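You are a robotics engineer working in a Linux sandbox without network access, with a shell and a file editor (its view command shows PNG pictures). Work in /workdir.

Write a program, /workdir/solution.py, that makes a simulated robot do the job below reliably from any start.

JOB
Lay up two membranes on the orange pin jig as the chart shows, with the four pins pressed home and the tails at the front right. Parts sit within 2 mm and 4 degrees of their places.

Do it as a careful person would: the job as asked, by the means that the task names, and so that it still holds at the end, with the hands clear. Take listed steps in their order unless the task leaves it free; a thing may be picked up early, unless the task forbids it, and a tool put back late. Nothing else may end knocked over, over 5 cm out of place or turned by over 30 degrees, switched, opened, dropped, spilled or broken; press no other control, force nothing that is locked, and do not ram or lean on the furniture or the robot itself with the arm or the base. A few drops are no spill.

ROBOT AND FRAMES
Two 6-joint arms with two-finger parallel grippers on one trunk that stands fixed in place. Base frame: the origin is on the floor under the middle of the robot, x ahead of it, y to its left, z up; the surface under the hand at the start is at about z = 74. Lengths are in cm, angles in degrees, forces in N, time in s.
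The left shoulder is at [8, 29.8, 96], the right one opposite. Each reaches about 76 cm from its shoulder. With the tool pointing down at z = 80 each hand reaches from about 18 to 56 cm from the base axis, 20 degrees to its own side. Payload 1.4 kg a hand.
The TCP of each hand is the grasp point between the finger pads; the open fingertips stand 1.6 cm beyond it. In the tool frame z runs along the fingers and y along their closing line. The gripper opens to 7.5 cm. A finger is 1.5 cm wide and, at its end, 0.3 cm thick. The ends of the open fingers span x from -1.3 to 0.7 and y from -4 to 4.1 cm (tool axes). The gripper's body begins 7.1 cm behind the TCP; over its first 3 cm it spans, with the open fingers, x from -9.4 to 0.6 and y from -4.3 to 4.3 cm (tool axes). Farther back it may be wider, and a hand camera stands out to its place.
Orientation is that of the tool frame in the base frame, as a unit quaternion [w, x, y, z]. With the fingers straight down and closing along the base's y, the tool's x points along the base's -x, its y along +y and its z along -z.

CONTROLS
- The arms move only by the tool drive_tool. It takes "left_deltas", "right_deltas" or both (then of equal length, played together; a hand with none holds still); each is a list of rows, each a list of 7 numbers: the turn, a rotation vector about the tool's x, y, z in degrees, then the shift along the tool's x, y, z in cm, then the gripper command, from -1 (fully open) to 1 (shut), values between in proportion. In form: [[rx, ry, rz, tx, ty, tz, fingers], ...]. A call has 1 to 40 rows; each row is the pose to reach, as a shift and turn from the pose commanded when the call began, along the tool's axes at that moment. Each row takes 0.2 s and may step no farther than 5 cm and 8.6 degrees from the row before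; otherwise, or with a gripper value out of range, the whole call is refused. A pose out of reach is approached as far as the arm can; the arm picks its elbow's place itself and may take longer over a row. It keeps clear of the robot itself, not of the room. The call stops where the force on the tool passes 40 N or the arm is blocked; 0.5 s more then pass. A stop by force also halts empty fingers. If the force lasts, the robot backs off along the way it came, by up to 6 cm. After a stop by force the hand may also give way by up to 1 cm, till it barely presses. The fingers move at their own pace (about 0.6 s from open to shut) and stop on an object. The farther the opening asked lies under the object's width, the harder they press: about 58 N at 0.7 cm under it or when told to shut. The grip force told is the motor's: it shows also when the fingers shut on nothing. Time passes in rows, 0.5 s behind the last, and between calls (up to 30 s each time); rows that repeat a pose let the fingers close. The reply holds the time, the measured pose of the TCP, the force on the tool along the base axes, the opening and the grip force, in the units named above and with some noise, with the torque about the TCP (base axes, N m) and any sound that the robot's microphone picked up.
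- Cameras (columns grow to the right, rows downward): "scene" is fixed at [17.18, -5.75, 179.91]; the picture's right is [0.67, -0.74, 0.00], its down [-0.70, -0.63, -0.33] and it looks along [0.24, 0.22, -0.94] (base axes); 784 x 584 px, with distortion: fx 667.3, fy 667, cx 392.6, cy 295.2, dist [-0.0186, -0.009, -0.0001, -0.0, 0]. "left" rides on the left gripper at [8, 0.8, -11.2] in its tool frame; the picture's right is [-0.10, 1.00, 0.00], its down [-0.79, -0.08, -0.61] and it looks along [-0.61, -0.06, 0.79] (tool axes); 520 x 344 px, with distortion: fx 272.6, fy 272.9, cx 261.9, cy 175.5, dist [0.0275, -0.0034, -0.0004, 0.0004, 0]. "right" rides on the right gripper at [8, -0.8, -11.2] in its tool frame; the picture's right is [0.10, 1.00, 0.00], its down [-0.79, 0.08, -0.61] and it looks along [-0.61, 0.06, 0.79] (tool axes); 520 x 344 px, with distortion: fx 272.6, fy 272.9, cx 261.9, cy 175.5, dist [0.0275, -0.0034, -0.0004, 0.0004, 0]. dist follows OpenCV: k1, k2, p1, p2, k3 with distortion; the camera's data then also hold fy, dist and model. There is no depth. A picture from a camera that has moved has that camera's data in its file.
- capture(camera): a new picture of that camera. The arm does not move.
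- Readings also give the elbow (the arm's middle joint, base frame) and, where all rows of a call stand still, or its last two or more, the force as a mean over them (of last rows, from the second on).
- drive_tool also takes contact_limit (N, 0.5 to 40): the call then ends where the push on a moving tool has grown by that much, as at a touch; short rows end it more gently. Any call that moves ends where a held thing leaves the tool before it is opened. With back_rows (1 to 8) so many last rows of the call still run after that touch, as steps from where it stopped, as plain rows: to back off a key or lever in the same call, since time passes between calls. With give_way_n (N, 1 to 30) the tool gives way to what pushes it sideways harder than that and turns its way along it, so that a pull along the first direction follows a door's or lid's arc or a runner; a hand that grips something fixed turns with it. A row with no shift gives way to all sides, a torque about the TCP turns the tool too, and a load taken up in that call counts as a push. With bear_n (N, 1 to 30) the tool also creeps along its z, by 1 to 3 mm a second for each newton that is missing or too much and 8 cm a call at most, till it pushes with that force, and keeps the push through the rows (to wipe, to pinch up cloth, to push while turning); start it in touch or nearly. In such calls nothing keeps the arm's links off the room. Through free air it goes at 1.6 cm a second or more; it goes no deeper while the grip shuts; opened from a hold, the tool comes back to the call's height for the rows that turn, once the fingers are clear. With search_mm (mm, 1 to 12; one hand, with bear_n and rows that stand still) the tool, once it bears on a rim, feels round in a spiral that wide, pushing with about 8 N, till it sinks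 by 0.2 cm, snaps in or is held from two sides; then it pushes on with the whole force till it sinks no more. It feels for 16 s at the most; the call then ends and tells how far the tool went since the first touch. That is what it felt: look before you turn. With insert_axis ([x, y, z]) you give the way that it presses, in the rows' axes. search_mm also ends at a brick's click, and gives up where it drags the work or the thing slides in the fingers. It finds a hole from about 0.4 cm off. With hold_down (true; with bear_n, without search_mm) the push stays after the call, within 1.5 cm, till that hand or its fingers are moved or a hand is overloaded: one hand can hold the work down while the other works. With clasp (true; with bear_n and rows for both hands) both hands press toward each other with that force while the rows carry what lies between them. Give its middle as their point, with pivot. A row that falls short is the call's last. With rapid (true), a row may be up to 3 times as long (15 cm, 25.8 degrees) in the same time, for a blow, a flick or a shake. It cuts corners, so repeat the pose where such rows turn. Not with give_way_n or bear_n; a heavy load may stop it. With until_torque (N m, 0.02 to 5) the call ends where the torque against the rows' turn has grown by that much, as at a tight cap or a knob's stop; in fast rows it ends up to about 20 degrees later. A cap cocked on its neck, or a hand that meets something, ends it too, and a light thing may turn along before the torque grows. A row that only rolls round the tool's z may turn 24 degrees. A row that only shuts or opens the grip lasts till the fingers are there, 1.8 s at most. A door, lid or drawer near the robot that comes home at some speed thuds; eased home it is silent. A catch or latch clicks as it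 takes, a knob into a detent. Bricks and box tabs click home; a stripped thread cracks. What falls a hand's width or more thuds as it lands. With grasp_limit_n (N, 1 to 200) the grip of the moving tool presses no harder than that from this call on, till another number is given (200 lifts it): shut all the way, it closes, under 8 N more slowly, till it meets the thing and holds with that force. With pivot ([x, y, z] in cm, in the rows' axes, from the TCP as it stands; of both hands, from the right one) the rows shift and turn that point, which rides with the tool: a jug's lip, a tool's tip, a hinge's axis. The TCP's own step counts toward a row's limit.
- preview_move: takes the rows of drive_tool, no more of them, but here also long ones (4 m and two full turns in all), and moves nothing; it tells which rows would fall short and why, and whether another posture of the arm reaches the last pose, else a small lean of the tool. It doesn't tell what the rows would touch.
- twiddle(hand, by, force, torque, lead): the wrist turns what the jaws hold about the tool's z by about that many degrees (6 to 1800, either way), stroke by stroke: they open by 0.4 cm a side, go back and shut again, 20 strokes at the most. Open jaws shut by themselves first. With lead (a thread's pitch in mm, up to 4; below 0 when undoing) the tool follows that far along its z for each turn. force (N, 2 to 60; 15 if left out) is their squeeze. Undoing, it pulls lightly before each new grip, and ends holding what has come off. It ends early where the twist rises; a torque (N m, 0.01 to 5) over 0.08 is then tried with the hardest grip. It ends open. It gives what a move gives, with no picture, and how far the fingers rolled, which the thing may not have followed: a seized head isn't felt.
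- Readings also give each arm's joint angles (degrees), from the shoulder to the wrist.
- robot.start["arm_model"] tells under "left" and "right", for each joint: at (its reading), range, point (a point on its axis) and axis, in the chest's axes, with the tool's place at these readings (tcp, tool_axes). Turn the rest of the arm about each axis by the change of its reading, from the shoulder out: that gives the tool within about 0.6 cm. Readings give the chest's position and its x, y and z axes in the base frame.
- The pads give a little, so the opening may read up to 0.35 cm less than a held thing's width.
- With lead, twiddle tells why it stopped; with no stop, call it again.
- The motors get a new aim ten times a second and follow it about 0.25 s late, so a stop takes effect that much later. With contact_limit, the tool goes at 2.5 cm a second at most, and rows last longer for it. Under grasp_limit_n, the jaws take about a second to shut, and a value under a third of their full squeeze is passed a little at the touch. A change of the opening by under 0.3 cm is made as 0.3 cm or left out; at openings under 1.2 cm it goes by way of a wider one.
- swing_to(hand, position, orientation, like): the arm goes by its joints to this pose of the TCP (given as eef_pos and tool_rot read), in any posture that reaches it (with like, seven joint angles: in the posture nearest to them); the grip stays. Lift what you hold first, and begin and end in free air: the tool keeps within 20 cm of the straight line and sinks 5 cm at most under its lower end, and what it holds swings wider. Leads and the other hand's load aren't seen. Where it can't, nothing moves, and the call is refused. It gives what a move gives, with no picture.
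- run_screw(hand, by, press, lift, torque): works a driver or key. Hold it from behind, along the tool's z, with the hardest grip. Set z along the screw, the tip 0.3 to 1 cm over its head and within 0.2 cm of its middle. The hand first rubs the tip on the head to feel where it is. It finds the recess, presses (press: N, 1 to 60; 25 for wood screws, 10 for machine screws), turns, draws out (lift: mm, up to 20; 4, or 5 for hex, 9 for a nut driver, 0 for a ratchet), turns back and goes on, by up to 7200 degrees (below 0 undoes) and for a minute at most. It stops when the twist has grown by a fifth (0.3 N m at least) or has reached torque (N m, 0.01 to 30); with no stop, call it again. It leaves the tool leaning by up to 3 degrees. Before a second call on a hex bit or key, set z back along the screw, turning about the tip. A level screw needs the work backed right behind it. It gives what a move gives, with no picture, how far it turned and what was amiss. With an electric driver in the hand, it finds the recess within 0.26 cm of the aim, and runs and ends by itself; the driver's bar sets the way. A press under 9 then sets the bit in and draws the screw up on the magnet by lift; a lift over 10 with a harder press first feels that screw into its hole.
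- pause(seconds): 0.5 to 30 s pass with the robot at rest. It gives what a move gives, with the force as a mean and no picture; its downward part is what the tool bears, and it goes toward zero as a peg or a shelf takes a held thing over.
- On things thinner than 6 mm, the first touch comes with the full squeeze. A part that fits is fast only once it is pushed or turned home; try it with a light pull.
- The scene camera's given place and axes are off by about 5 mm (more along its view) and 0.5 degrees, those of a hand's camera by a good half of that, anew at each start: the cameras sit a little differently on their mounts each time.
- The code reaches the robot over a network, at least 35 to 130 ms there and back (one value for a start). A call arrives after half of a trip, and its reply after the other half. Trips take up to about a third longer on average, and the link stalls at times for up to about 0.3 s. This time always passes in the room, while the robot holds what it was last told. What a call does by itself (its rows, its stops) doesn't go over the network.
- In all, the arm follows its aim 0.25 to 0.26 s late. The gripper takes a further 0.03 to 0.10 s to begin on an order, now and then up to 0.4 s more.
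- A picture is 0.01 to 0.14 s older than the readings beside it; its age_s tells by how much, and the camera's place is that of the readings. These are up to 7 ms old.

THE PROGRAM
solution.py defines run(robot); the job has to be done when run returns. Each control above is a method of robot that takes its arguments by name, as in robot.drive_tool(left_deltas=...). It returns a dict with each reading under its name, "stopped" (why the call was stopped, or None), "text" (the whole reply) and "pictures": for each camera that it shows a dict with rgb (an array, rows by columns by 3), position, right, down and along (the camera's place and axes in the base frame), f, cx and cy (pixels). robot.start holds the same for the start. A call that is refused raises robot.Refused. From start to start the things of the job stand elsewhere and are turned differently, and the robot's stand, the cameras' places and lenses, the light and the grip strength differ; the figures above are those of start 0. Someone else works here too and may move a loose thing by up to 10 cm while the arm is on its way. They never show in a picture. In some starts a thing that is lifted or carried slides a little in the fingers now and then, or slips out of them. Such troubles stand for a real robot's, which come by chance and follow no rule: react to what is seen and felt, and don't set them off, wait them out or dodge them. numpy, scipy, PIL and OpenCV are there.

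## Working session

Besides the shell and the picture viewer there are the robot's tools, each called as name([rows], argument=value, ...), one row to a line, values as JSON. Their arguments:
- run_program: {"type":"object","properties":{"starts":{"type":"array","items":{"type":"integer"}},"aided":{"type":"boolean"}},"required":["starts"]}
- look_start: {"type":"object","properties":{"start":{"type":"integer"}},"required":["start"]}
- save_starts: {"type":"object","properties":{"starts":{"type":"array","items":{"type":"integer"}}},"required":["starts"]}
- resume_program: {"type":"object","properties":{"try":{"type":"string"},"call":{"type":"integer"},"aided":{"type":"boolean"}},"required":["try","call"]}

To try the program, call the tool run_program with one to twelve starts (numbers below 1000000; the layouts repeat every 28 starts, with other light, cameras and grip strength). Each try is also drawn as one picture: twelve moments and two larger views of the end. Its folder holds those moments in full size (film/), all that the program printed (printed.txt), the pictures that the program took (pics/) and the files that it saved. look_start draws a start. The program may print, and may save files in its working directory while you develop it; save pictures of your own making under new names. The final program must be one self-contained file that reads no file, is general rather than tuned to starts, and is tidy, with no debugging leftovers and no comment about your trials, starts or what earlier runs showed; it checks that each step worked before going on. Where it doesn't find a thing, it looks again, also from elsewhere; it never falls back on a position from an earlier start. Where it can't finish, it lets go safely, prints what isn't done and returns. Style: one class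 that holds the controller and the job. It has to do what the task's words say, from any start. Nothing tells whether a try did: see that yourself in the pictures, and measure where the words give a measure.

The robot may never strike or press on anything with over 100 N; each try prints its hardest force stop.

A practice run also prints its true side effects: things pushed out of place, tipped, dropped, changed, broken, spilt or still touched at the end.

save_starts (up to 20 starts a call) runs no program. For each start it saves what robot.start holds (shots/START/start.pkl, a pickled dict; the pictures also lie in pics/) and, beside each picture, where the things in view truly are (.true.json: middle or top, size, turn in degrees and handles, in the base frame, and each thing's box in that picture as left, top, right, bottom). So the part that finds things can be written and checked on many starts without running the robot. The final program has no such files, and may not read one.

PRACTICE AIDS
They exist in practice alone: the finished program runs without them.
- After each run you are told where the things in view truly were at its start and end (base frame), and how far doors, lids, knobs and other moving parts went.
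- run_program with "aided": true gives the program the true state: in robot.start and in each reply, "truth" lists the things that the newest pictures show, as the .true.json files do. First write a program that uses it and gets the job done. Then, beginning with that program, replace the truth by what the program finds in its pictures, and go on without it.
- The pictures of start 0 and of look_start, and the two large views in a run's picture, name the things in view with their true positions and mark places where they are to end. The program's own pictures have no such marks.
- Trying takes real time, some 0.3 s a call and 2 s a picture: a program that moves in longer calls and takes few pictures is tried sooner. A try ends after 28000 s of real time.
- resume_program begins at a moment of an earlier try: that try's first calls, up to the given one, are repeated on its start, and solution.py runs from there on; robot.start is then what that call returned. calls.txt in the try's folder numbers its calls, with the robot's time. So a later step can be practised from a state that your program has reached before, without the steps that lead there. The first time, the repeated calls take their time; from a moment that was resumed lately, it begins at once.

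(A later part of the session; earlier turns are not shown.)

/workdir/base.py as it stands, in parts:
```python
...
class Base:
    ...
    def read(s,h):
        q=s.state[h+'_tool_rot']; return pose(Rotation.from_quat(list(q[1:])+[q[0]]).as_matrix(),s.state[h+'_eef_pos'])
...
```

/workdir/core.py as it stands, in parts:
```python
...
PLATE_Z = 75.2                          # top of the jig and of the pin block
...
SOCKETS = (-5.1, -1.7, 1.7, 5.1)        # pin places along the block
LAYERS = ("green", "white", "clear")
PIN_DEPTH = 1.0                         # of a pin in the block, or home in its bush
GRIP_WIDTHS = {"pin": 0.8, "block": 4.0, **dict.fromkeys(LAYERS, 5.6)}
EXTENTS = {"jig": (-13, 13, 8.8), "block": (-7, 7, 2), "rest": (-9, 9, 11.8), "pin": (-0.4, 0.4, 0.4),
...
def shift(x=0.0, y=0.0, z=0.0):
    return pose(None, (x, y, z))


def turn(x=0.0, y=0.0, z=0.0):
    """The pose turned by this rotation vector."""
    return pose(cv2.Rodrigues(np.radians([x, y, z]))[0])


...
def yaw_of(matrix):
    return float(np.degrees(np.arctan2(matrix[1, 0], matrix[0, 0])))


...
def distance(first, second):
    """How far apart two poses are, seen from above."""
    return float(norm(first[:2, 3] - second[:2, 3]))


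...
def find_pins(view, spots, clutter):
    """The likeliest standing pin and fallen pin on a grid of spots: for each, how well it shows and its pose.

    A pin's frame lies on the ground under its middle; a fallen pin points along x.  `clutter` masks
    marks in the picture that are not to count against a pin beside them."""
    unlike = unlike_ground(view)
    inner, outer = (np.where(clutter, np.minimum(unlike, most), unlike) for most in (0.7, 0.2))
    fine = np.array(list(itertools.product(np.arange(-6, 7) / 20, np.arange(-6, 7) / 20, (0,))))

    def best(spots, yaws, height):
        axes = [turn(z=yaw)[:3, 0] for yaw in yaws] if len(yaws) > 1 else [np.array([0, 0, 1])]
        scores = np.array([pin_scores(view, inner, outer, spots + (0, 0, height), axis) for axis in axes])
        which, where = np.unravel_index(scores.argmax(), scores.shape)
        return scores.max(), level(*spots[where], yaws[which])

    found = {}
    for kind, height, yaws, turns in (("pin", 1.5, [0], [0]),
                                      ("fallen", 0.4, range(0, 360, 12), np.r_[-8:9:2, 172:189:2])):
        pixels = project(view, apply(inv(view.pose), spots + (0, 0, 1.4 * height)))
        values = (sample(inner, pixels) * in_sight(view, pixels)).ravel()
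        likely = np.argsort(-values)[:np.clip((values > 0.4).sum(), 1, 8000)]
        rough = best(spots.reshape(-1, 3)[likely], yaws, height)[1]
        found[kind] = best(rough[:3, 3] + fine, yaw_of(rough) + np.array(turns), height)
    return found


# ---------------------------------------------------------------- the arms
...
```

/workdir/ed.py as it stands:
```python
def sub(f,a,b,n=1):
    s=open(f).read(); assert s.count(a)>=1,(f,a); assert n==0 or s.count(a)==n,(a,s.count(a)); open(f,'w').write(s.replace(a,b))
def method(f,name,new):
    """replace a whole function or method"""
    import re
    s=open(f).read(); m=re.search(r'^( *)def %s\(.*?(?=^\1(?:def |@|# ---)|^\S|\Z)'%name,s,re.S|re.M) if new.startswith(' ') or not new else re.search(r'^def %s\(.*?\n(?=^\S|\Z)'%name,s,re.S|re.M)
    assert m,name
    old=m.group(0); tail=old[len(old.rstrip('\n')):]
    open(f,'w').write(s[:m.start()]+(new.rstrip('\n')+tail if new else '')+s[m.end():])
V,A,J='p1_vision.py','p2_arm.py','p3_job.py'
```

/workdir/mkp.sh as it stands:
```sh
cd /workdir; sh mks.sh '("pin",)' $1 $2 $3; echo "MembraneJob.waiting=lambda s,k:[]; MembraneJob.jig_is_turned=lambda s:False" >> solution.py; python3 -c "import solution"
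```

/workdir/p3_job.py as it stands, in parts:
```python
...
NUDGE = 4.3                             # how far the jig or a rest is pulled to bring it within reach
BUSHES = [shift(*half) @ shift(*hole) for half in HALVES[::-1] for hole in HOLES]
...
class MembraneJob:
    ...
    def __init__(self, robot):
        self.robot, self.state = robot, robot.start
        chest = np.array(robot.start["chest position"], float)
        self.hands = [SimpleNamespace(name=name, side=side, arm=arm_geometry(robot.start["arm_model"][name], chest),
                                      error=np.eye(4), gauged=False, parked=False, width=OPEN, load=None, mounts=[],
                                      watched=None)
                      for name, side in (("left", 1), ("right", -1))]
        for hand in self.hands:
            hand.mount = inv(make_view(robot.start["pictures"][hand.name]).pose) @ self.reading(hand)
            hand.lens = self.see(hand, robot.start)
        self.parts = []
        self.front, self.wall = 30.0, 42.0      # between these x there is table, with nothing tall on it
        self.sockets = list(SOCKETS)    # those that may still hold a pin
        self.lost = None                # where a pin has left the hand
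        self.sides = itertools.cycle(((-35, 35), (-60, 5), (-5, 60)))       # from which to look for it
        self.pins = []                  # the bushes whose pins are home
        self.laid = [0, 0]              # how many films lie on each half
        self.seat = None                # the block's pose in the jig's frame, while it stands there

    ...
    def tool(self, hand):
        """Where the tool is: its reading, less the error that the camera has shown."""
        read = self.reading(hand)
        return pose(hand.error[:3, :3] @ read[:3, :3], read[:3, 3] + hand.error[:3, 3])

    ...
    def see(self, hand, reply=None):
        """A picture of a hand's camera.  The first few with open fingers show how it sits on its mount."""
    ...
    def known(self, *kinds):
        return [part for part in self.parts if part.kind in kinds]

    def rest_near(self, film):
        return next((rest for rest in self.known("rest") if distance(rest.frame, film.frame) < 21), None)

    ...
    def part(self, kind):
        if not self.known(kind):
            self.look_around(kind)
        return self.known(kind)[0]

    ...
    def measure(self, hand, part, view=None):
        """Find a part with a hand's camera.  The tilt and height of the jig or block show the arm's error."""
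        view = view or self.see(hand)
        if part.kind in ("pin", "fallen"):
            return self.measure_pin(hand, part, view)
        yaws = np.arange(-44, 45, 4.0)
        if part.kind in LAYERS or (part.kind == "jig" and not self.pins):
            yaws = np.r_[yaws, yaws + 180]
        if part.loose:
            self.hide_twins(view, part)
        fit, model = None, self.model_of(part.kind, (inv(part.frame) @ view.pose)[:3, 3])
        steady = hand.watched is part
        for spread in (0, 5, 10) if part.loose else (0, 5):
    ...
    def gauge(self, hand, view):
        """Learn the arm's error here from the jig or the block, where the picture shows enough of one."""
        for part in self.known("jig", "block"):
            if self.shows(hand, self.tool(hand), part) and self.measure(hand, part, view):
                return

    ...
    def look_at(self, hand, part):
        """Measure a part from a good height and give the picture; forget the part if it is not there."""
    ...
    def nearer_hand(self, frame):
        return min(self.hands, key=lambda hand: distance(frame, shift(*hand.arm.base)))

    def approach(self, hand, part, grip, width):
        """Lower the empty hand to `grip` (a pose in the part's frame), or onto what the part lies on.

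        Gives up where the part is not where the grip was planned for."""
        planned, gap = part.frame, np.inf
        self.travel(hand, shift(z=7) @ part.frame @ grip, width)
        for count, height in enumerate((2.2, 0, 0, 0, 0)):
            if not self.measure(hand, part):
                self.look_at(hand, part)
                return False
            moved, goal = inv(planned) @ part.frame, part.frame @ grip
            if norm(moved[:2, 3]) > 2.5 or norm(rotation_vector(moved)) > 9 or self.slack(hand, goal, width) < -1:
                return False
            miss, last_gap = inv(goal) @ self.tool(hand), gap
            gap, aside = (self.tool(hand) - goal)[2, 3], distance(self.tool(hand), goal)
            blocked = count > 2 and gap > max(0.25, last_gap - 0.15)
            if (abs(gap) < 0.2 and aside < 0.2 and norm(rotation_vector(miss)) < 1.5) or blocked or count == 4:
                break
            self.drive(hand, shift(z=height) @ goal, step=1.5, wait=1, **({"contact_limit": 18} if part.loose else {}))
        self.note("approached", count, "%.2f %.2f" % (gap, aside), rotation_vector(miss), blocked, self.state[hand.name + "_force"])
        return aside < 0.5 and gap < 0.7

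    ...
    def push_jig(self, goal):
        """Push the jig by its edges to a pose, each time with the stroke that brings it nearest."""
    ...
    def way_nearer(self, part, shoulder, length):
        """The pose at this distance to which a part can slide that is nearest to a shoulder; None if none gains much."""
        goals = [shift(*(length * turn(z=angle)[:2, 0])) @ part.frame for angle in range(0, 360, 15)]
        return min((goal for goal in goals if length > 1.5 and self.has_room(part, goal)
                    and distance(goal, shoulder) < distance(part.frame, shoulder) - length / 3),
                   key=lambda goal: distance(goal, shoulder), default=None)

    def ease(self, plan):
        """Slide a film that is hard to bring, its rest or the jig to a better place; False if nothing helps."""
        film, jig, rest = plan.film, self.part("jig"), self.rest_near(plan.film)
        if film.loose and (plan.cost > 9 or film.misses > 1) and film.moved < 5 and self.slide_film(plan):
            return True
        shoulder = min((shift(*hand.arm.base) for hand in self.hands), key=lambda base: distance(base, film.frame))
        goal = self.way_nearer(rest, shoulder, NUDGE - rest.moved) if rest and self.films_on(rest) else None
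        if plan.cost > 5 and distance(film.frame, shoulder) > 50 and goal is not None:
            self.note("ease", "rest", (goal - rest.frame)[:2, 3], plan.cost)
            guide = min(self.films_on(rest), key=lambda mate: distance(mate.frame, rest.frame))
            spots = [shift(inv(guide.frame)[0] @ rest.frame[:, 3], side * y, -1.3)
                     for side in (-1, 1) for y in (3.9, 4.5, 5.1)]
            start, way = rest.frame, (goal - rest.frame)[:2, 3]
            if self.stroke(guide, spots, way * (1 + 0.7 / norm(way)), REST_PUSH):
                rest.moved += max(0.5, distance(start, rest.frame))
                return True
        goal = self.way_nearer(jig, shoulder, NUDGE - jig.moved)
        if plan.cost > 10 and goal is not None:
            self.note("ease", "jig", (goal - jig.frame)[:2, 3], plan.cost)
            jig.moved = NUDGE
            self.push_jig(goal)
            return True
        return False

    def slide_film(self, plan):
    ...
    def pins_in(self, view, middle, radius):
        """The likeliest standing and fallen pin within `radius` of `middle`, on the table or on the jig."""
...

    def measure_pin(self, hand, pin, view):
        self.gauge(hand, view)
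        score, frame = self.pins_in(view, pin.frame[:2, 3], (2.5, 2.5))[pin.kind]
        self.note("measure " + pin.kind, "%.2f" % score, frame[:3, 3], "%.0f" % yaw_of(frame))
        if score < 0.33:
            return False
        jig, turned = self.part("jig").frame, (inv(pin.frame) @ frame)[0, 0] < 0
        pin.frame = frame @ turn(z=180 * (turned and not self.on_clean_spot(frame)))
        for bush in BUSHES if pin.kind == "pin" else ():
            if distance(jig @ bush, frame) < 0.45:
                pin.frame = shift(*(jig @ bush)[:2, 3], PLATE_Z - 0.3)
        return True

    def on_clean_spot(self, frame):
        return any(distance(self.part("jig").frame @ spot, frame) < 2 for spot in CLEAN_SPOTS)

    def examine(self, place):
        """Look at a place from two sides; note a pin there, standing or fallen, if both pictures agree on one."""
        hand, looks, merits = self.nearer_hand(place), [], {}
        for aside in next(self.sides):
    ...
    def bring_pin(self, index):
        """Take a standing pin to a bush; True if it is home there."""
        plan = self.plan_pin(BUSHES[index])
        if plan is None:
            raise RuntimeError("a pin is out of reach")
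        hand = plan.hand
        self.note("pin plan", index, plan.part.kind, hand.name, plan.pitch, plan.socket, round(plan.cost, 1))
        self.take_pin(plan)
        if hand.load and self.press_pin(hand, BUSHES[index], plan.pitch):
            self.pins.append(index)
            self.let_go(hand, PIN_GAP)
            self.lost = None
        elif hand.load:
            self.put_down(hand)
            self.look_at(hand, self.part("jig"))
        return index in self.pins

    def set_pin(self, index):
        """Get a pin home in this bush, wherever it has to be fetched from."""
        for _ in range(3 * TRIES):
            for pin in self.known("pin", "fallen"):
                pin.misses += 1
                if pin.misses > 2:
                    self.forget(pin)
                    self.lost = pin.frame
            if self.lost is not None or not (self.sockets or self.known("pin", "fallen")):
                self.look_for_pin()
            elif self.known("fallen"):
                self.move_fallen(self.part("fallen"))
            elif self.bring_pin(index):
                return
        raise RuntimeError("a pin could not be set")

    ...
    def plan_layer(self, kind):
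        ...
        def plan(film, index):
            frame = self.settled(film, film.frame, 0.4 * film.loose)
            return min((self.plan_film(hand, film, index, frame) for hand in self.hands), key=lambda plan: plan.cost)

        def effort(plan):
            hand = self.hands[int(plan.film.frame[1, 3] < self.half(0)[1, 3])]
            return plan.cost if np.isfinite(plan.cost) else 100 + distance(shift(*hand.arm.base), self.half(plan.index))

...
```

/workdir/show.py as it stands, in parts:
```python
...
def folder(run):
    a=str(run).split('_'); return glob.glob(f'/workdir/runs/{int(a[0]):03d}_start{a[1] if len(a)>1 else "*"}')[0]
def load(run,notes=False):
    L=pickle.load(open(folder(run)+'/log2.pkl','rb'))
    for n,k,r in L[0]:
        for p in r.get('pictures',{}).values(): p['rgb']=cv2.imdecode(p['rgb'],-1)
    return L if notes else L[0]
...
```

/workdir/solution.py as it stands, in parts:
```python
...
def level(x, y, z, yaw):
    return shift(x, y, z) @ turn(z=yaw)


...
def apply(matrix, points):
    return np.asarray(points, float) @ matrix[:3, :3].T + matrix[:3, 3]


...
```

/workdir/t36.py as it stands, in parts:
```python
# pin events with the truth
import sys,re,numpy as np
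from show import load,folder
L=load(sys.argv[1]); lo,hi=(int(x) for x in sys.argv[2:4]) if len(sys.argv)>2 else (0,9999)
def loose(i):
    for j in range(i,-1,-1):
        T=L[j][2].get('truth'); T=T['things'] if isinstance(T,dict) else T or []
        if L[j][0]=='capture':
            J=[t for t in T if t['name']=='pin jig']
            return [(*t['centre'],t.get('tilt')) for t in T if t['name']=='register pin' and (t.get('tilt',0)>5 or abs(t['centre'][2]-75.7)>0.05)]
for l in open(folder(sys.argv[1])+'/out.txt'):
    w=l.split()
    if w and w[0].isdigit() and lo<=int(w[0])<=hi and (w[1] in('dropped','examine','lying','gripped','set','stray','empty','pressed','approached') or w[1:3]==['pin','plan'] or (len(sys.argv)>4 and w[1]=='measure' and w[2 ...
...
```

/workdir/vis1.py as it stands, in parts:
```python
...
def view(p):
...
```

run_program(starts=[9,13,2,17,22], aided=true)

```text
start 9: the program ran to its end; ended at 703 s after 496 calls; force stops 0; side effects: none; picture: runs/037_start9/film.png
truly, at the start (base frame, cm): pin jig middle [51.5, 10.2, 74.6], turned -80.0 degrees; clear keypad film middle [38.5, 37.1, 76.0], turned -86.0 degrees; green keypad film middle [47.5, 37.7, 76.0], turned -86.0 degrees; white spacer film middle [56.4, 40.2, 76.0], turned -86.0 degrees; white spacer film middle [39.1, -19.0, 76.0], turned -87.0 degrees; clear keypad film middle [48.1, -20.4, 76.0], turned -87.0 degrees; green keypad film middle [57.1, -19.9, 76.0], turned -87.0 degrees; register pin middle [35.5, 5.4, 75.7], turned -92.0 degrees; register pin middle [35.4, 2.0, 75.7], turned -92.0 degrees; register pin middle [35.3, -1.4, 75.7], turned -92.0 degrees; register pin middle [35.2, -4.8, 75.7], turned -92.0 degrees; pin block middle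 [35.4, 0.3, 74.6], turned -92.0 degrees; film rest middle [48.0, -18.5, 75.0], turned -87.0 degrees; film rest middle [47.4, 39.6, 75.0], turned -86.0 degrees; lay-up chart middle [76.1, 13.5, 87.3], turned -89.0 degrees
truly, at the end (base frame, cm): pin jig middle [51.6, 10.2, 74.6], turned -79.0 degrees; clear keypad film middle [38.5, 37.1, 76.0], turned -86.0 degrees; white spacer film middle [39.1, -19.0, 76.0], turned -87.0 degrees; clear keypad film middle [48.1, -20.4, 76.0], turned -87.0 degrees; green keypad film middle [57.1, -19.9, 76.0], turned -87.0 degrees; register pin middle [58.2, 4.7, 75.7], turned -100.0 degrees; register pin middle [47.0, 18.6, 75.7], turned -163.0 degrees; register pin middle [50.0, 3.1, 75.7], turned 94.0 degrees; film rest middle [47.4, 39.6, 75.0], turned -86.0 degrees; film rest middle [48.0, -18.5, 75.0], turned -87.0 degrees

start 13: the program ran to its end; ended at 672 s after 580 calls; force stops 0; side effects: none; picture: runs/037_start13/film.png
truly, at the start (base frame, cm): pin jig middle [48.5, 4.0, 74.6], turned -90.0 degrees; clear keypad film middle [39.0, 32.7, 76.0], turned -75.0 degrees; green keypad film middle [47.7, 35.0, 76.0], turned -75.0 degrees; white spacer film middle [55.9, 39.2, 76.0], turned -75.0 degrees; white spacer film middle [35.2, -30.6, 76.0], turned -71.0 degrees; clear keypad film middle [44.4, -29.5, 76.0], turned -71.0 degrees; green keypad film middle [52.9, -26.6, 76.0], turned -71.0 degrees; register pin middle [32.8, 11.4, 75.7], turned -82.0 degrees; register pin middle [33.3, 8.1, 75.7], turned -82.0 degrees; register pin middle [33.8, 4.7, 75.7], turned -82.0 degrees; register pin middle [34.2, 1.4, 75.7], turned -82.0 degrees; pin block middle [33.5, 6.4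, 74.6], turned -82.0 degrees; film rest middle [43.7, -27.7, 75.0], turned -71.0 degrees; door lever middle [8.9, 72.2, 102.1], turned to -0.0 degrees (shut 0.0, open 40.0); film rest middle [47.2, 36.9, 75.0], turned -75.0 degrees
truly, at the end (base frame, cm): pin jig middle [48.5, 4.0, 74.6], turned -90.0 degrees; clear keypad film middle [39.0, 32.7, 76.0], turned -75.0 degrees; green keypad film middle [47.7, 35.0, 76.0], turned -75.0 degrees; white spacer film middle [55.9, 39.2, 76.0], turned -75.0 degrees; white spacer film middle [35.2, -30.6, 76.0], turned -71.0 degrees; clear keypad film middle [44.4, -29.5, 76.0], turned -71.0 degrees; green keypad film middle [52.9, -26.6, 76.0], turned -71.0 degrees; register pin middle [45.6, 13.1, 75.7], turned -102.0 degrees; register pin middle [54.0, 13.1, 75.7], turned 40.0 degrees; register pin middle [45.6, -2.7, 75.7], turned -81.0 degrees; register pin middle [54.0, -2.7, 75.7], turned -90.0 degrees; door lever middle [8.9, 72.2, 102.1], turned to -0.0 degrees (shut 0.0, open 40.0); film rest middle [47.2, 36.9, 75.0], turned -75.0 degrees; film rest middle [43.7, -27.7, 75.0], turned -71.0 degrees
truly, parts that move: door lever turns from 0 (shut) to 40 (open) degrees: -0 at the start, -0 to -0 on the way, -0 at the end

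start 2: the program ran to its end; ended at 1268 s after 910 calls; force stops 0; side effects: none; picture: runs/037_start2/film.png
truly, at the start (base frame, cm): pin jig middle [52.9, 2.2, 74.6], turned 103.0 degrees; clear keypad film middle [37.5, 29.6, 76.0], turned -83.0 degrees; green keypad film middle [46.4, 30.6, 76.0], turned -83.0 degrees; white spacer film middle [55.2, 33.6, 76.0], turned -83.0 degrees; white spacer film middle [33.4, -27.0, 76.0], turned -83.0 degrees; clear keypad film middle [42.6, -27.8, 76.0], turned -83.0 degrees; green keypad film middle [51.5, -26.7, 76.0], turned -83.0 degrees; register pin middle [32.2, 10.4, 75.7], turned -82.0 degrees; register pin middle [32.7, 7.1, 75.7], turned -82.0 degrees; register pin middle [33.2, 3.7, 75.7], turned -82.0 degrees; register pin middle [36.8, -9.1, 75.5], turned -173.0 degrees; pin block middle [32.9, 5.4, 74.6], turned -82.0 degrees; film rest middle [42.3, -25.9, 75.0], turned -83.0 degrees; film rest middle [46.2, 32.5, 75.0], turned -83.0 degrees
truly, at the end (base frame, cm): pin jig middle [55.6, 3.1, 74.6], turned 109.0 degrees; clear keypad film middle [37.5, 29.6, 76.0], turned -83.0 degrees; green keypad film middle [46.4, 30.6, 76.0], turned -83.0 degrees; white spacer film middle [55.2, 33.6, 76.0], turned -83.0 degrees; white spacer film middle [33.4, -27.0, 76.0], turned -83.0 degrees; clear keypad film middle [42.6, -27.8, 76.0], turned -83.0 degrees; green keypad film middle [51.5, -26.7, 76.0], turned -83.0 degrees; register pin middle [61.3, -4.6, 75.7], turned -171.0 degrees; register pin middle [48.2, 7.6, 75.7], turned -113.0 degrees; register pin middle [53.4, -7.3, 75.7], turned 134.0 degrees; register pin middle [51.8, 0.7, 76.7], turned -71.0 degrees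; door lever middle [8.9, 72.2, 102.1], turned to -0.0 degrees (shut 0.0, open 40.0); film rest middle [46.2, 32.5, 75.0], turned -83.0 degrees; film rest middle [42.3, -25.9, 75.0], turned -83.0 degrees
truly, parts that move: door lever turns from 0 (shut) to 40 (open) degrees: -0 at the start, -0 to -0 on the way, -0 at the end
Not finished: a pin is out of reach

start 17: the program ran to its end; ended at 540 s after 369 calls; force stops 0; side effects: none; picture: runs/037_start17/film.png
truly, at the start (base frame, cm): pin jig middle [48.5, 4.0, 74.6], turned -90.0 degrees; clear keypad film middle [39.3, 31.9, 76.0], turned -86.0 degrees; green keypad film middle [48.2, 32.5, 76.0], turned -86.0 degrees; white spacer film middle [57.1, 35.1, 76.0], turned -86.0 degrees; white spacer film middle [32.7, -19.5, 76.0], turned -91.0 degrees; clear keypad film middle [41.6, -21.5, 76.0], turned -91.0 degrees; green keypad film middle [50.6, -21.6, 76.0], turned -91.0 degrees; register pin middle [31.5, 10.7, 75.7], turned -87.0 degrees; register pin middle [31.7, 7.3, 75.7], turned -87.0 degrees; register pin middle [31.9, 3.9, 75.7], turned -87.0 degrees; register pin middle [32.1, 0.5, 75.7], turned -87.0 degrees; pin block middle [31.8, 5.6, 74.6], turned -87.0 degrees; film rest middle [41.7, -19.6, 75.0], turned -91.0 degrees; film rest middle [48.1, 34.4, 75.0], turned -86.0 degrees
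truly, at the end (base frame, cm): pin jig middle [48.6, 3.9, 74.6], turned -90.0 degrees; clear keypad film middle [39.3, 31.9, 76.0], turned -86.0 degrees; green keypad film middle [48.2, 32.5, 76.0], turned -86.0 degrees; white spacer film middle [57.1, 35.1, 76.0], turned -86.0 degrees; white spacer film middle [32.7, -19.5, 76.0], turned -91.0 degrees; clear keypad film middle [41.6, -21.5, 76.0], turned -91.0 degrees; green keypad film middle [50.6, -21.6, 76.0], turned -91.0 degrees; register pin middle [54.1, -2.8, 75.7], turned -135.0 degrees; register pin middle [45.7, -2.8, 75.7], turned 13.0 degrees; door lever middle [8.9, 72.2, 102.1], turned to -0.0 degrees (shut 0.0, open 40.0); film rest middle [48.1, 34.4, 75.0], turned -86.0 degrees; film rest middle [41.7, -19.6, 75.0], turned -91.0 degrees
truly, parts that move: door lever turns from 0 (shut) to 40 (open) degrees: -0 at the start, -0 to -0 on the way, -0 at the end

start 22: the program ran to its end; ended at 486 s after 349 calls; force stops 0; side effects: none; picture: runs/037_start22/film.png
truly, at the start (base frame, cm): pin jig middle [48.5, 4.0, 74.6], turned -90.0 degrees; clear keypad film middle [41.3, 36.0, 76.0], turned -114.0 degrees; green keypad film middle [49.5, 32.3, 76.0], turned -114.0 degrees; white spacer film middle [58.5, 30.4, 76.0], turned -114.0 degrees; white spacer film middle [40.1, -22.3, 76.0], turned -121.0 degrees; clear keypad film middle [46.8, -28.5, 76.0], turned -121.0 degrees; green keypad film middle [54.6, -33.1, 76.0], turned -121.0 degrees; register pin middle [31.6, 5.0, 75.7], turned -73.0 degrees; register pin middle [32.6, 1.7, 75.7], turned -73.0 degrees; register pin middle [33.7, -1.5, 75.7], turned -73.0 degrees; register pin middle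 [34.7, -4.8, 75.7], turned -73.0 degrees; pin block middle [33.1, 0.1, 74.6], turned -73.0 degrees; film rest middle [47.8, -26.8, 75.0], turned -121.0 degrees; film rest middle [50.3, 34.1, 75.0], turned -114.0 degrees
truly, at the end (base frame, cm): pin jig middle [48.5, 3.9, 74.6], turned -90.0 degrees; clear keypad film middle [41.3, 36.0, 76.0], turned -114.0 degrees; green keypad film middle [49.5, 32.3, 76.0], turned -114.0 degrees; white spacer film middle [58.5, 30.4, 76.0], turned -114.0 degrees; white spacer film middle [40.1, -22.3, 76.0], turned -121.0 degrees; clear keypad film middle [46.8, -28.5, 76.0], turned -121.0 degrees; green keypad film middle [54.6, -33.1, 76.0], turned -121.0 degrees; register pin middle [54.0, 13.0, 75.7], turned -76.0 degrees; register pin middle [45.6, 13.0, 75.7], turned 176.0 degrees; register pin middle [45.6, -2.8, 75.7], turned -53.0 degrees; register pin middle [54.0, -2.8, 75.7], turned 45.0 degrees; film rest middle [50.3, 34.1, 75.0], turned -114.0 degrees; film rest middle [47.8, -26.8, 75.0], turned -121.0 degrees
```

```bash
cd /workdir && python3 t36.py 37_2 0 1000 | cut -c1-200 | awk 'NR<=75'
```

```text
16 pin plan 0 block right 10 5.1 1.0 
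25 empty 0.0 
27 pin plan 0 block right 10 1.7 0.3 
46 dropped pin [49.53 -8.19 75.41] 
52 examine fallen [0.24 0.72] [49.37 -8.82 75.2 ] 158 [(49.7, -8.3, 75.6, 90), (36.8, -9.1, 75.5, 0)]
52 lying left 8.1 [ 0.8 -0. 1.64] tilt 30 [48.35 -0.13 76.84] 30 
65 gripped 0.64 [-0.14 0.17 0.22] [-0.36 -0.57 -0.65] up -0.12 [-0.12, 0.09, 0.02] 
73 set down [50.16 -2.02 75.65] [-0.82 0.58 -0.01] [-1.4, 2.0, 8.9] [0.06, 0.17, 0.0] 
81 examine fallen [0.14 0.94] [48.04 -0.22 75.2 ] 142 [(47.7, 0.2, 75.6, 90), (36.8, -9.1, 75.5, 0)]
81 lying right 0.1 [0.67 0. 1.72] tilt 33 [47.45 -0.53 77.48] 52 
93 gripped 0.69 [0.09 0.05 0.22] [-0.31 2.3 0.13] up -0.13 [0.05, 0.13, 0.02] 
102 set down [49.64 -0.5 74.98] [ 0.05 -0.02 1. ] [-5.1, -2.7, 8.0] [0.02, -0.01, 0.02] 
109 examine pin [0.52 0.26] [49.58 -0.65 75.2 ] 0 [(49.2, 0.0, 76.7, 0), (36.8, -9.1, 75.5, 0)]
109 pin plan 0 pin right 20 0 0.9 
138 pressed True [ 0.06 -0.14 -1.03] 
140 pin plan 1 block left 10 -5.1 0.5 
160 dropped pin [46.53 6.64 75.39] 
166 examine pin [ 0.07 -0.21] [46.21 7.79 75.2 ] 0 [(50.5, 0.8, 75.6, 90), (36.8, -9.1, 75.5, 0)]
170 examine pin [0.16 0.06] [46.67 7.13 75.2 ] 0 [(50.5, 0.8, 75.6, 90), (36.8, -9.1, 75.5, 0)]
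172 stray [51.01 -0.95 75.2 ] 0.74 [(50.5, 0.8, 75.6, 90), (36.8, -9.1, 75.5, 0)]
177 examine fallen [-0.03 0.66] [50.89 -0.04 75.2 ] -64 [(50.5, 0.8, 75.6, 90), (36.8, -9.1, 75.5, 0)]
177 lying left 14.3 [-0.41 -0.3 1.67] tilt 15 [48.31 -1.22 76.87] 15 
190 gripped 0.64 [-0.28 -0.01 0.15] [-1.25 0.05 -5.2 ] up -0.08 [0.06, 0.08, -0.03] 
199 set down [48.03 -2.1 75.61] [ 0.37 0.93 -0. ] [-0.1, -0.7, 9.0] [0.0, -0.04, 0.04] 
207 examine fallen [0.25 0.9 ] [48.68 -1. 75.2 ] 70 [(48.3, -0.6, 75.6, 90), (36.8, -9.1, 75.5, 0)]
207 lying left 0.2 [0.67 0. 1.72] tilt 33 [48.75 0.16 77.48] 52 
216 gripped 0.69 [ 0.02 -0.07 0.03] [-1.21 2.72 1.19] up -0.01 [0.08, 0.03, -0.01] 
225 set down [48.97 -1.88 75.21] [-0.01 -0.07 1. ] [-5.7, 3.1, 7.7] [0.04, 0.09, 0.02] 
233 examine pin [0.21 0. ] [48.92 -1.18 75.2 ] 0 [(48.5, -0.7, 76.7, 0), (36.8, -9.1, 75.5, 0)]
237 examine pin [0.63 0.31] [48.79 -1.28 75.2 ] 0 [(48.5, -0.7, 76.7, 0), (36.8, -9.1, 75.5, 0)]
237 pin plan 1 pin left 20 0 1.0 
248 approached 4 -0.40 1.61 [0.17 1.15 0.44] False [7.0, -5.3, -1.1] 
248 pin plan 1 pin left 28 0 1.3 
292 pressed False [-0.22 -0.29 0.01] 
344 pressed False [-0.24 -0.21 0.02] 
390 pressed False [0.02 0.05 0.01] 
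436 pressed False [ 0.25 -0. 0.01] 
488 pressed False [-0.27 -0.22 0.01] 
536 pressed False [0.22 0.1 0.01] 
546 set down [52.68 -0.12 75.08] [0. 0. 1.] [-1.1, -0.3, 8.6] [0.11, 0.13, 0.01] 
556 examine pin [0.3 0.19] [51.78 0.48 75.2 ] 0 [(51.4, 1.1, 76.7, 0), (36.8, -9.1, 75.5, 0)]
556 pin plan 1 pin left 20 0 1.2 
568 pin plan 1 block left 10 -1.7 0.0 
588 pressed True [-0.01 0.01 -1.05] 
593 stray [54.18 -0.84 75.2 ] 0.39 [(51.4, 1.0, 76.7, 0), (36.8, -9.1, 75.5, 0)]
595 stray [36.33 -9.49 74. ] 0.38 [(51.4, 1.0, 76.7, 0), (36.8, -9.1, 75.5, 0)]
597 stray [ 66.94 -12.29 74. ] 0.32 [(51.4, 1.0, 76.7, 0), (36.8, -9.1, 75.5, 0)]
600 stray [ 48.18 -12.64 75.2 ] 0.54 [(51.4, 1.0, 76.7, 0), (36.8, -9.1, 75.5, 0)]
604 examine pin [0.23 0.05] [ 47.58 -12.09 75.2 ] -0 [(51.4, 1.0, 76.7, 0), (36.8, -9.1, 75.5, 0)]
606 stray [53.78 1.36 75.2 ] 0.64 [(51.4, 1.0, 76.7, 0), (36.8, -9.1, 75.5, 0)]
611 examine pin [ 0.25 -0.05] [51.83 0.26 75.2 ] -0 [(51.4, 1.0, 76.7, 0), (36.8, -9.1, 75.5, 0)]
611 pin plan 2 pin right 28 0 2.2 
623 dropped pin [57.41 -6.78 79.01] 
629 examine pin [0.27 0.22] [57.77 -7.75 75.2 ] -0 [(57.2, -6.7, 76.7, 0), (36.8, -9.1, 75.5, 0)]
629 pin plan 2 pin right 35 0 2.0 
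639 approached 4 0.17 1.50 [ 0.1 -0.19 0.09] False [0.6, -0.6, -2.3] 
639 pin plan 2 pin right 35 0 2.0 
650 approached 4 -0.17 0.83 [0. 0.53 0.08] False [6.2, 3.3, -1.9] 
655 examine pin [ 0.13 -0.06] [57.62 -7.25 75.2 ] -0 [(57.2, -6.7, 76.7, 0), (36.8, -9.1, 75.5, 0)]
659 examine pin [0.7 0.43] [57.39 -7.39 75.2 ] 0 [(57.2, -6.7, 76.7, 0), (36.8, -9.1, 75.5, 0)]
659 pin plan 2 pin right 35 0 2.0 
669 approached 4 0.26 0.48 [ 0.05 -0.45 0.02] True [0.9, 0.4, 0.9] 
705 pressed True None 
711 stray [ 52.57 -12.69 74. ] 0.61 [(36.8, -9.1, 75.5, 0)]
719 examine fallen [-0.2 0.03] [ 51.62 -10.72 75.2 ] 136 [(36.8, -9.1, 75.5, 0)]
722 stray [36.47 -9.24 74. ] 0.45 [(36.8, -9.1, 75.5, 0)]
730 examine pin [0.42 0.02] [36.92 -9.44 74. ] -0 [(36.8, -9.1, 75.5, 0)]
730 pin plan 3 pin left 28 0 1.8 
745 dropped pin [37.32 -9.93 78.76] 
752 examine fallen [0.03 0.9 ] [ 38.24 -10.53 74. ] -32 [(38.3, -9.8, 74.4, 90)]
752 lying right 11.1 [-0.8 0. 1.64] tilt 30 [51.77 -2.23 76.84] 30 
767 gripped 0.64 [-0.09 0.22 0.03] [ 0.79 -0.14 1.26] up 0.02 [0.05, 0.0, -0.03] 
776 set down [50.62 -1.14 75.62] [0.25 0.97 0.01] [4.7, 1.1, 8.4] [-0.12, -0.12, 0.01] 
783 examine fallen [0.09 0.81] [51.27 -0.84 75.2 ] 74 [(51.1, 0.0, 75.6, 90)]
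783 lying left 3.6 [0.67 0. 1.72] tilt 33 [50.59 -1.07 77.48] 52 
```

```bash
cd /workdir && cat > t37.py <<'EOF'
# standing pin measurement errors (jig frame), split along/across the line of sight
import sys,glob,re,numpy as np
from show import load,folder
from solution import *
for run in sys.argv[1:]:
    L,N=load(run,True)
    txt={}
    for l in open(folder(run)+'/out.txt'):
        w=l.split()
        if w[1:3]==['measure','pin']: txt[int(w[0])]=(float(w[3]),np.array(re.findall(r'-?\d+\.?\d*',l.split('[')[1].split(']')[0]),float))
    for i,what,hands,parts,laid,mounts in N:
        if what!='measure pin': continue
        r=L[i][2]; T=r['truth']; T=T['things'] if isinstance(T,dict) else T
        Jt=[t for t in T if t['name']=='pin jig']; P=[t for t in T if t['name']=='register pin' and t.get('tilt',0)<5 and abs(t['centre'][2]-75.7)>0.1]
        if not Jt or not P: continue
        name=list(r['pictures'])[0]; cam=np.array(r['pictures'][name]['position'])
        jig=[f for k,f in parts if k=='jig'][0]; jt=level(*Jt[0]['centre'][:2],75.2,Jt[0].get('turn',Jt[0].get('yaw',0)))
        score,p=txt[i]
        true=min((apply(jig@inv(jt),t['centre']) for t in P),key=lambda q:norm(q[:2]-p[:2]))
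        d=true[:2]-cam[:2]; dist=norm(d); d/=dist; e=p[:2]-true[:2]
        print(run,i,'z %.1f'%p[2],'score %.2f'%score,'cam d %.1f h %.1f'%(dist,cam[2]-p[2]),'depth %.2f lat %.2f'%(e@d,d[0]*e[1]-d[1]*e[0]))
EOF
python3 - <<'EOF'
from show import load
L=load('37_2')
r=[x for x in L if x[0]=='capture'][5][2]['truth']; print(r[0] if isinstance(r,list) else r['things'][0])
EOF
python3 t37.py 37_2 37_9 37_13 37_17 37_22 | cut -d' ' -f1,2,4,6,9,11,13,15 | column -c 200
```

```text
{'name': 'pin jig', 'centre': [52.9, 2.2, 74.6], 'size': [26.0, 17.6, 1.2], 'yaw': 103.0, 'tilt': 0, 'foot_top_z': [74.0, 75.2]}bash: column: command not found
```

```bash
cd /workdir && python3 t37.py 37_2 37_9 37_13 37_17 37_22 | cut -d' ' -f1,2,4,6,9,11,13,15 | paste - - - | head -50
```

```text
37_2 111 75.2 0.66 11.8 18.5 0.10 -0.02	37_2 113 75.2 0.72 11.5 13.5 0.25 -0.10	37_2 115 75.2 0.77 11.3 11.0 0.22 -0.09
37_2 240 75.2 0.42 13.4 17.4 0.32 -0.01	37_2 242 75.2 0.39 12.1 13.4 0.35 -0.06	37_2 244 75.2 0.38 12.0 11.2 1.45 -0.25
37_2 246 75.2 0.42 10.8 10.9 0.51 -0.17	37_2 248 75.2 0.35 12.0 11.0 1.86 0.08	37_2 251 75.2 0.40 11.9 16.7 0.38 -0.05
37_2 253 75.2 0.55 13.2 12.0 0.68 -0.06	37_2 255 75.2 0.44 13.0 9.3 0.63 0.12	37_2 559 75.2 0.35 12.8 18.4 0.25 -0.03
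37_2 561 75.2 0.25 12.2 13.4 0.26 -0.05	37_2 564 75.2 0.11 19.1 23.5 0.34 -0.10	37_2 566 75.2 0.15 19.8 26.3 0.27 -0.12
37_2 568 75.2 0.08 19.7 26.8 0.57 -0.16	37_2 614 75.2 0.66 13.1 17.1 0.31 0.03	37_2 616 75.2 0.71 12.6 11.4 0.23 0.00
37_2 618 75.2 0.69 12.5 9.1 0.33 0.02	37_2 631 75.2 0.79 13.9 15.5 0.34 -0.02	37_2 633 75.2 0.84 13.1 9.6 0.28 0.03
37_2 635 75.2 0.48 13.3 7.4 -0.08 0.04	37_2 637 75.2 0.45 13.9 7.0 0.27 -0.02	37_2 639 75.2 0.49 13.4 7.5 1.70 -0.17
37_2 642 75.2 0.67 11.9 14.6 0.37 -0.03	37_2 644 75.2 0.82 13.3 9.6 0.30 0.09	37_2 646 75.2 0.47 13.6 7.3 1.66 -0.19
37_2 648 75.2 0.52 11.9 7.1 0.17 -0.03	37_2 650 75.2 0.45 13.6 7.0 1.12 -0.13	37_2 661 75.2 0.79 13.9 15.1 0.30 -0.01
37_2 663 75.2 0.85 13.4 9.9 0.26 0.00	37_2 665 75.2 0.52 13.4 7.5 -0.07 0.04	37_2 667 75.2 0.47 13.8 7.0 0.26 0.01
37_2 669 75.2 0.53 13.3 7.4 -0.07 0.02	37_2 733 74.0 0.52 14.2 16.8 0.05 0.08	37_2 735 74.0 0.65 13.5 11.8 0.09 0.13
37_2 737 74.0 0.44 13.5 9.5 -0.13 0.26	37_2 739 74.0 0.44 13.5 9.6 -0.23 0.24	37_2 741 74.0 0.42 13.9 9.8 -0.10 0.18
37_2 815 75.2 0.35 13.9 17.6 0.21 0.03	37_2 817 75.2 0.47 13.3 11.7 0.45 0.02	37_2 819 75.2 0.32 13.1 9.2 0.04 -0.04
37_2 822 75.2 0.11 19.6 23.5 -0.02 -0.02	37_2 824 75.2 0.36 20.1 26.3 0.47 0.07	37_2 826 75.2 0.38 13.4 16.6 0.23 0.05
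37_2 828 75.2 0.53 13.3 11.7 0.61 0.04	37_2 830 75.2 0.33 13.0 9.3 0.29 0.20	37_2 832 75.2 0.31 13.1 9.3 0.23 -0.02
37_2 835 75.2 0.17 19.5 23.7 2.08 -0.20	37_2 837 75.2 0.14 20.5 26.2 0.55 0.10	37_2 839 75.2 0.12 20.4 26.7 0.33 0.02
37_9 154 75.2 0.34 12.2 19.4 0.14 0.04	37_9 156 75.2 0.55 12.1 14.6 0.15 0.02	37_9 158 75.2 0.47 11.9 12.2 0.20 0.09
37_9 224 75.2 0.45 14.9 15.4 0.33 0.05	37_9 226 75.2 0.58 14.5 11.5 0.36 0.06	37_9 228 75.2 0.44 14.5 9.0 0.40 0.05
37_9 348 75.2 0.39 12.3 19.4 0.12 -0.13	37_9 350 75.2 0.46 12.0 14.6 0.19 -0.10	37_9 352 75.2 0.43 11.9 12.2 0.12 -0.17
37_9 452 75.2 0.47 12.0 19.0 0.12 0.06	37_9 454 75.2 0.54 12.0 14.9 0.07 -0.03	37_9 456 75.2 0.39 12.0 12.2 -0.12 -0.21
37_9 458 75.2 0.25 12.3 11.9 -0.11 -0.22	37_9 461 75.2 0.34 14.5 22.8 0.22 0.03	37_9 464 75.2 0.39 12.0 19.3 0.15 0.01
37_9 466 75.2 0.58 11.8 14.7 0.14 0.07	37_9 468 75.2 0.41 12.0 12.1 0.13 -0.09	37_13 419 75.2 0.48 12.1 17.7 0.27 -0.10
37_13 421 75.2 0.66 11.8 13.5 0.28 -0.10	37_13 423 75.2 0.50 11.7 10.8 0.23 -0.18	37_13 470 75.2 0.92 12.1 17.6 0.11 0.03
37_13 472 75.2 0.96 11.7 13.1 0.18 0.03	37_13 474 75.2 0.94 11.8 10.7 0.15 -0.03	37_13 513 75.2 0.83 10.1 19.8 0.11 -0.06
37_13 515 75.2 0.81 10.3 15.0 0.02 -0.05	37_13 517 75.2 0.67 10.2 12.7 0.14 -0.00	37_13 556 74.0 0.93 9.9 19.7 0.19 0.09
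37_13 558 74.0 0.97 10.0 15.0 0.19 0.09	37_13 560 74.0 0.96 10.0 12.5 0.08 0.10	37_17 32 75.2 0.84 12.0 18.0 0.07 -0.04
37_17 34 75.2 0.86 11.7 13.3 0.17 -0.05	37_17 36 75.2 0.79 11.7 10.9 0.17 -0.02	37_17 132 75.2 0.83 13.6 16.1 0.26 -0.01
37_17 134 75.2 0.87 13.0 11.5 0.24 -0.05	37_17 136 75.2 0.87 13.1 9.0 0.27 -0.03	37_17 175 75.2 0.78 9.8 20.0 0.15 -0.03
37_17 177 75.2 0.82 9.8 15.1 -0.01 -0.03	37_17 179 75.2 0.64 10.1 12.9 -0.09 -0.17	37_17 181 75.2 0.65 10.2 12.8 -0.15 -0.18
37_17 345 75.2 0.38 11.9 18.2 0.13 -0.14	37_17 347 75.2 0.54 11.7 13.7 0.23 -0.08	37_17 349 75.2 0.40 11.6 11.0 0.13 -0.23
37_22 32 75.2 0.70 11.7 18.6 0.19 -0.01	37_22 34 75.2 0.82 11.2 13.3 0.19 -0.01	37_22 36 75.2 0.76 11.4 11.2 0.22 -0.01
37_22 38 75.2 0.73 11.3 11.1 0.26 0.01	37_22 168 75.2 0.87 13.3 16.8 0.26 0.10	37_22 170 75.2 0.92 13.8 11.2 0.30 0.06
37_22 172 75.2 0.89 13.5 9.3 0.29 0.05	37_22 174 75.2 0.76 13.7 8.9 0.24 0.05	37_22 176 75.2 0.83 13.5 9.2 0.29 0.04
37_22 293 75.2 0.38 9.8 20.3 0.25 -0.00	37_22 295 75.2 0.63 9.5 15.8 0.21 -0.02	37_22 297 75.2 0.52 9.4 13.3 0.20 -0.19
```

```bash
cd /workdir && cat > e1.py <<'EOF'
from ed import *
method(J,'measure_pin','''    def measure_pin(self, hand, pin, view):
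        """Find a loose pin.  A standing one shows badly between the fingers; there the jig has to tell its place."""
        jig = self.part("jig")
        place = inv(jig.frame) @ pin.frame
        self.gauge(hand, view)
        pin.frame = jig.frame @ place
        if pin.kind == "pin" and (self.tool(hand) - pin.frame)[2, 3] < 4.2:
            return True
        score, frame = self.pins_in(view, pin.frame[:2, 3], (2.5, 2.5))[pin.kind]
        self.note("measure " + pin.kind, "%.2f" % score, frame[:3, 3], "%.0f" % yaw_of(frame))
        if score < 0.25:
            return False
        turned = pin.kind == "fallen" and (inv(pin.frame) @ frame)[0, 0] < 0 and not self.on_clean_spot(frame)
        pin.frame = frame @ turn(z=180 * turned)
        for bush in BUSHES if pin.kind == "pin" else ():
            if distance(jig.frame @ bush, frame) < 0.45:
                pin.frame = shift(*(jig.frame @ bush)[:2, 3], PLATE_Z - 0.3)
        return True
''')
sub(V,'''        found[kind] = best(rough[:3, 3] + fine, yaw_of(rough) + np.array(turns), height)
    return found''','''        found[kind] = best(rough[:3, 3] + fine, yaw_of(rough) + np.array(turns), height)
    score, frame = found["pin"]     # its foot mirrors the ground, so that it seems a little farther off than it is
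    found["pin"] = score, shift(*(0.2 * (view.pose - frame)[:2, 3] / distance(view.pose, frame))) @ frame
    return found''')
sub(J,'''            if not self.measure(hand, part):
                self.look_at(hand, part)
                return False
            moved, goal''','''            if not self.measure(hand, part):
                if part.kind not in PINS:
                    self.look_at(hand, part)
                return False
            moved, goal''')
sub(V,'''LAYERS = ("green", "white", "clear")
''','''LAYERS = ("green", "white", "clear")
PINS = ("pin", "fallen")                # loose pins: standing, lying
''')
s=open(J).read().replace('self.known("pin", "fallen")','self.known(*PINS)').replace('in ("pin", "fallen"):','in PINS:'); open(J,'w').write(s)
sub(J,'''        goal = self.way_nearer(jig, shoulder, NUDGE - jig.moved)
        if plan.cost > 10 and goal is not None:
            self.note("ease", "jig", (goal - jig.frame)[:2, 3], plan.cost)
            jig.moved = NUDGE
            self.push_jig(goal)
            return True
        return False
''','''        return plan.cost > 10 and self.nudge_jig(shoulder)

    def nudge_jig(self, shoulder):
        """Bring the jig a little nearer to a shoulder; False if that can't be done, or has been."""
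        jig = self.part("jig")
        goal = self.way_nearer(jig, shoulder, NUDGE - jig.moved)
        if goal is not None:
            self.note("ease", "jig", (goal - jig.frame)[:2, 3])
            jig.moved = NUDGE
            self.push_jig(goal)
        return goal is not None
''')
sub(J,'''        film, jig, rest = plan.film, self.part("jig"), self.rest_near(plan.film)''','''        film, rest = plan.film, self.rest_near(plan.film)''')
sub(J,'''        shoulder = min((shift(*hand.arm.base) for hand in self.hands), key=lambda base: distance(base, film.frame))
''','''        shoulder = self.nearer_hand(film.frame).shoulder
''')
sub(J,'''        if plan is None:
            raise RuntimeError("a pin is out of reach")
''','''        if plan is None:
            if not self.nudge_jig(self.nearer_hand(self.part("jig").frame @ BUSHES[index]).shoulder):
                raise RuntimeError("a pin is out of reach")
            return False
''')
sub(J,'''            hand.lens = self.see(hand, robot.start)
''','''            hand.lens, hand.shoulder = self.see(hand, robot.start), shift(*hand.arm.base)
''')
s=open(J).read().replace('shift(*hand.arm.base))','hand.shoulder)').replace('distance(shift(*hand.arm.base), self','distance(hand.shoulder, self'); open(J,'w').write(s)
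EOF
python3 e1.py; grep -n "arm.base" p3_job.py; sh mkp.sh 1 2 16
```

```text
35:            hand.lens, hand.shoulder = self.see(hand, robot.start), shift(*hand.arm.base)
99:        out = goal[:2, 3] - hand.arm.base[:2]
```

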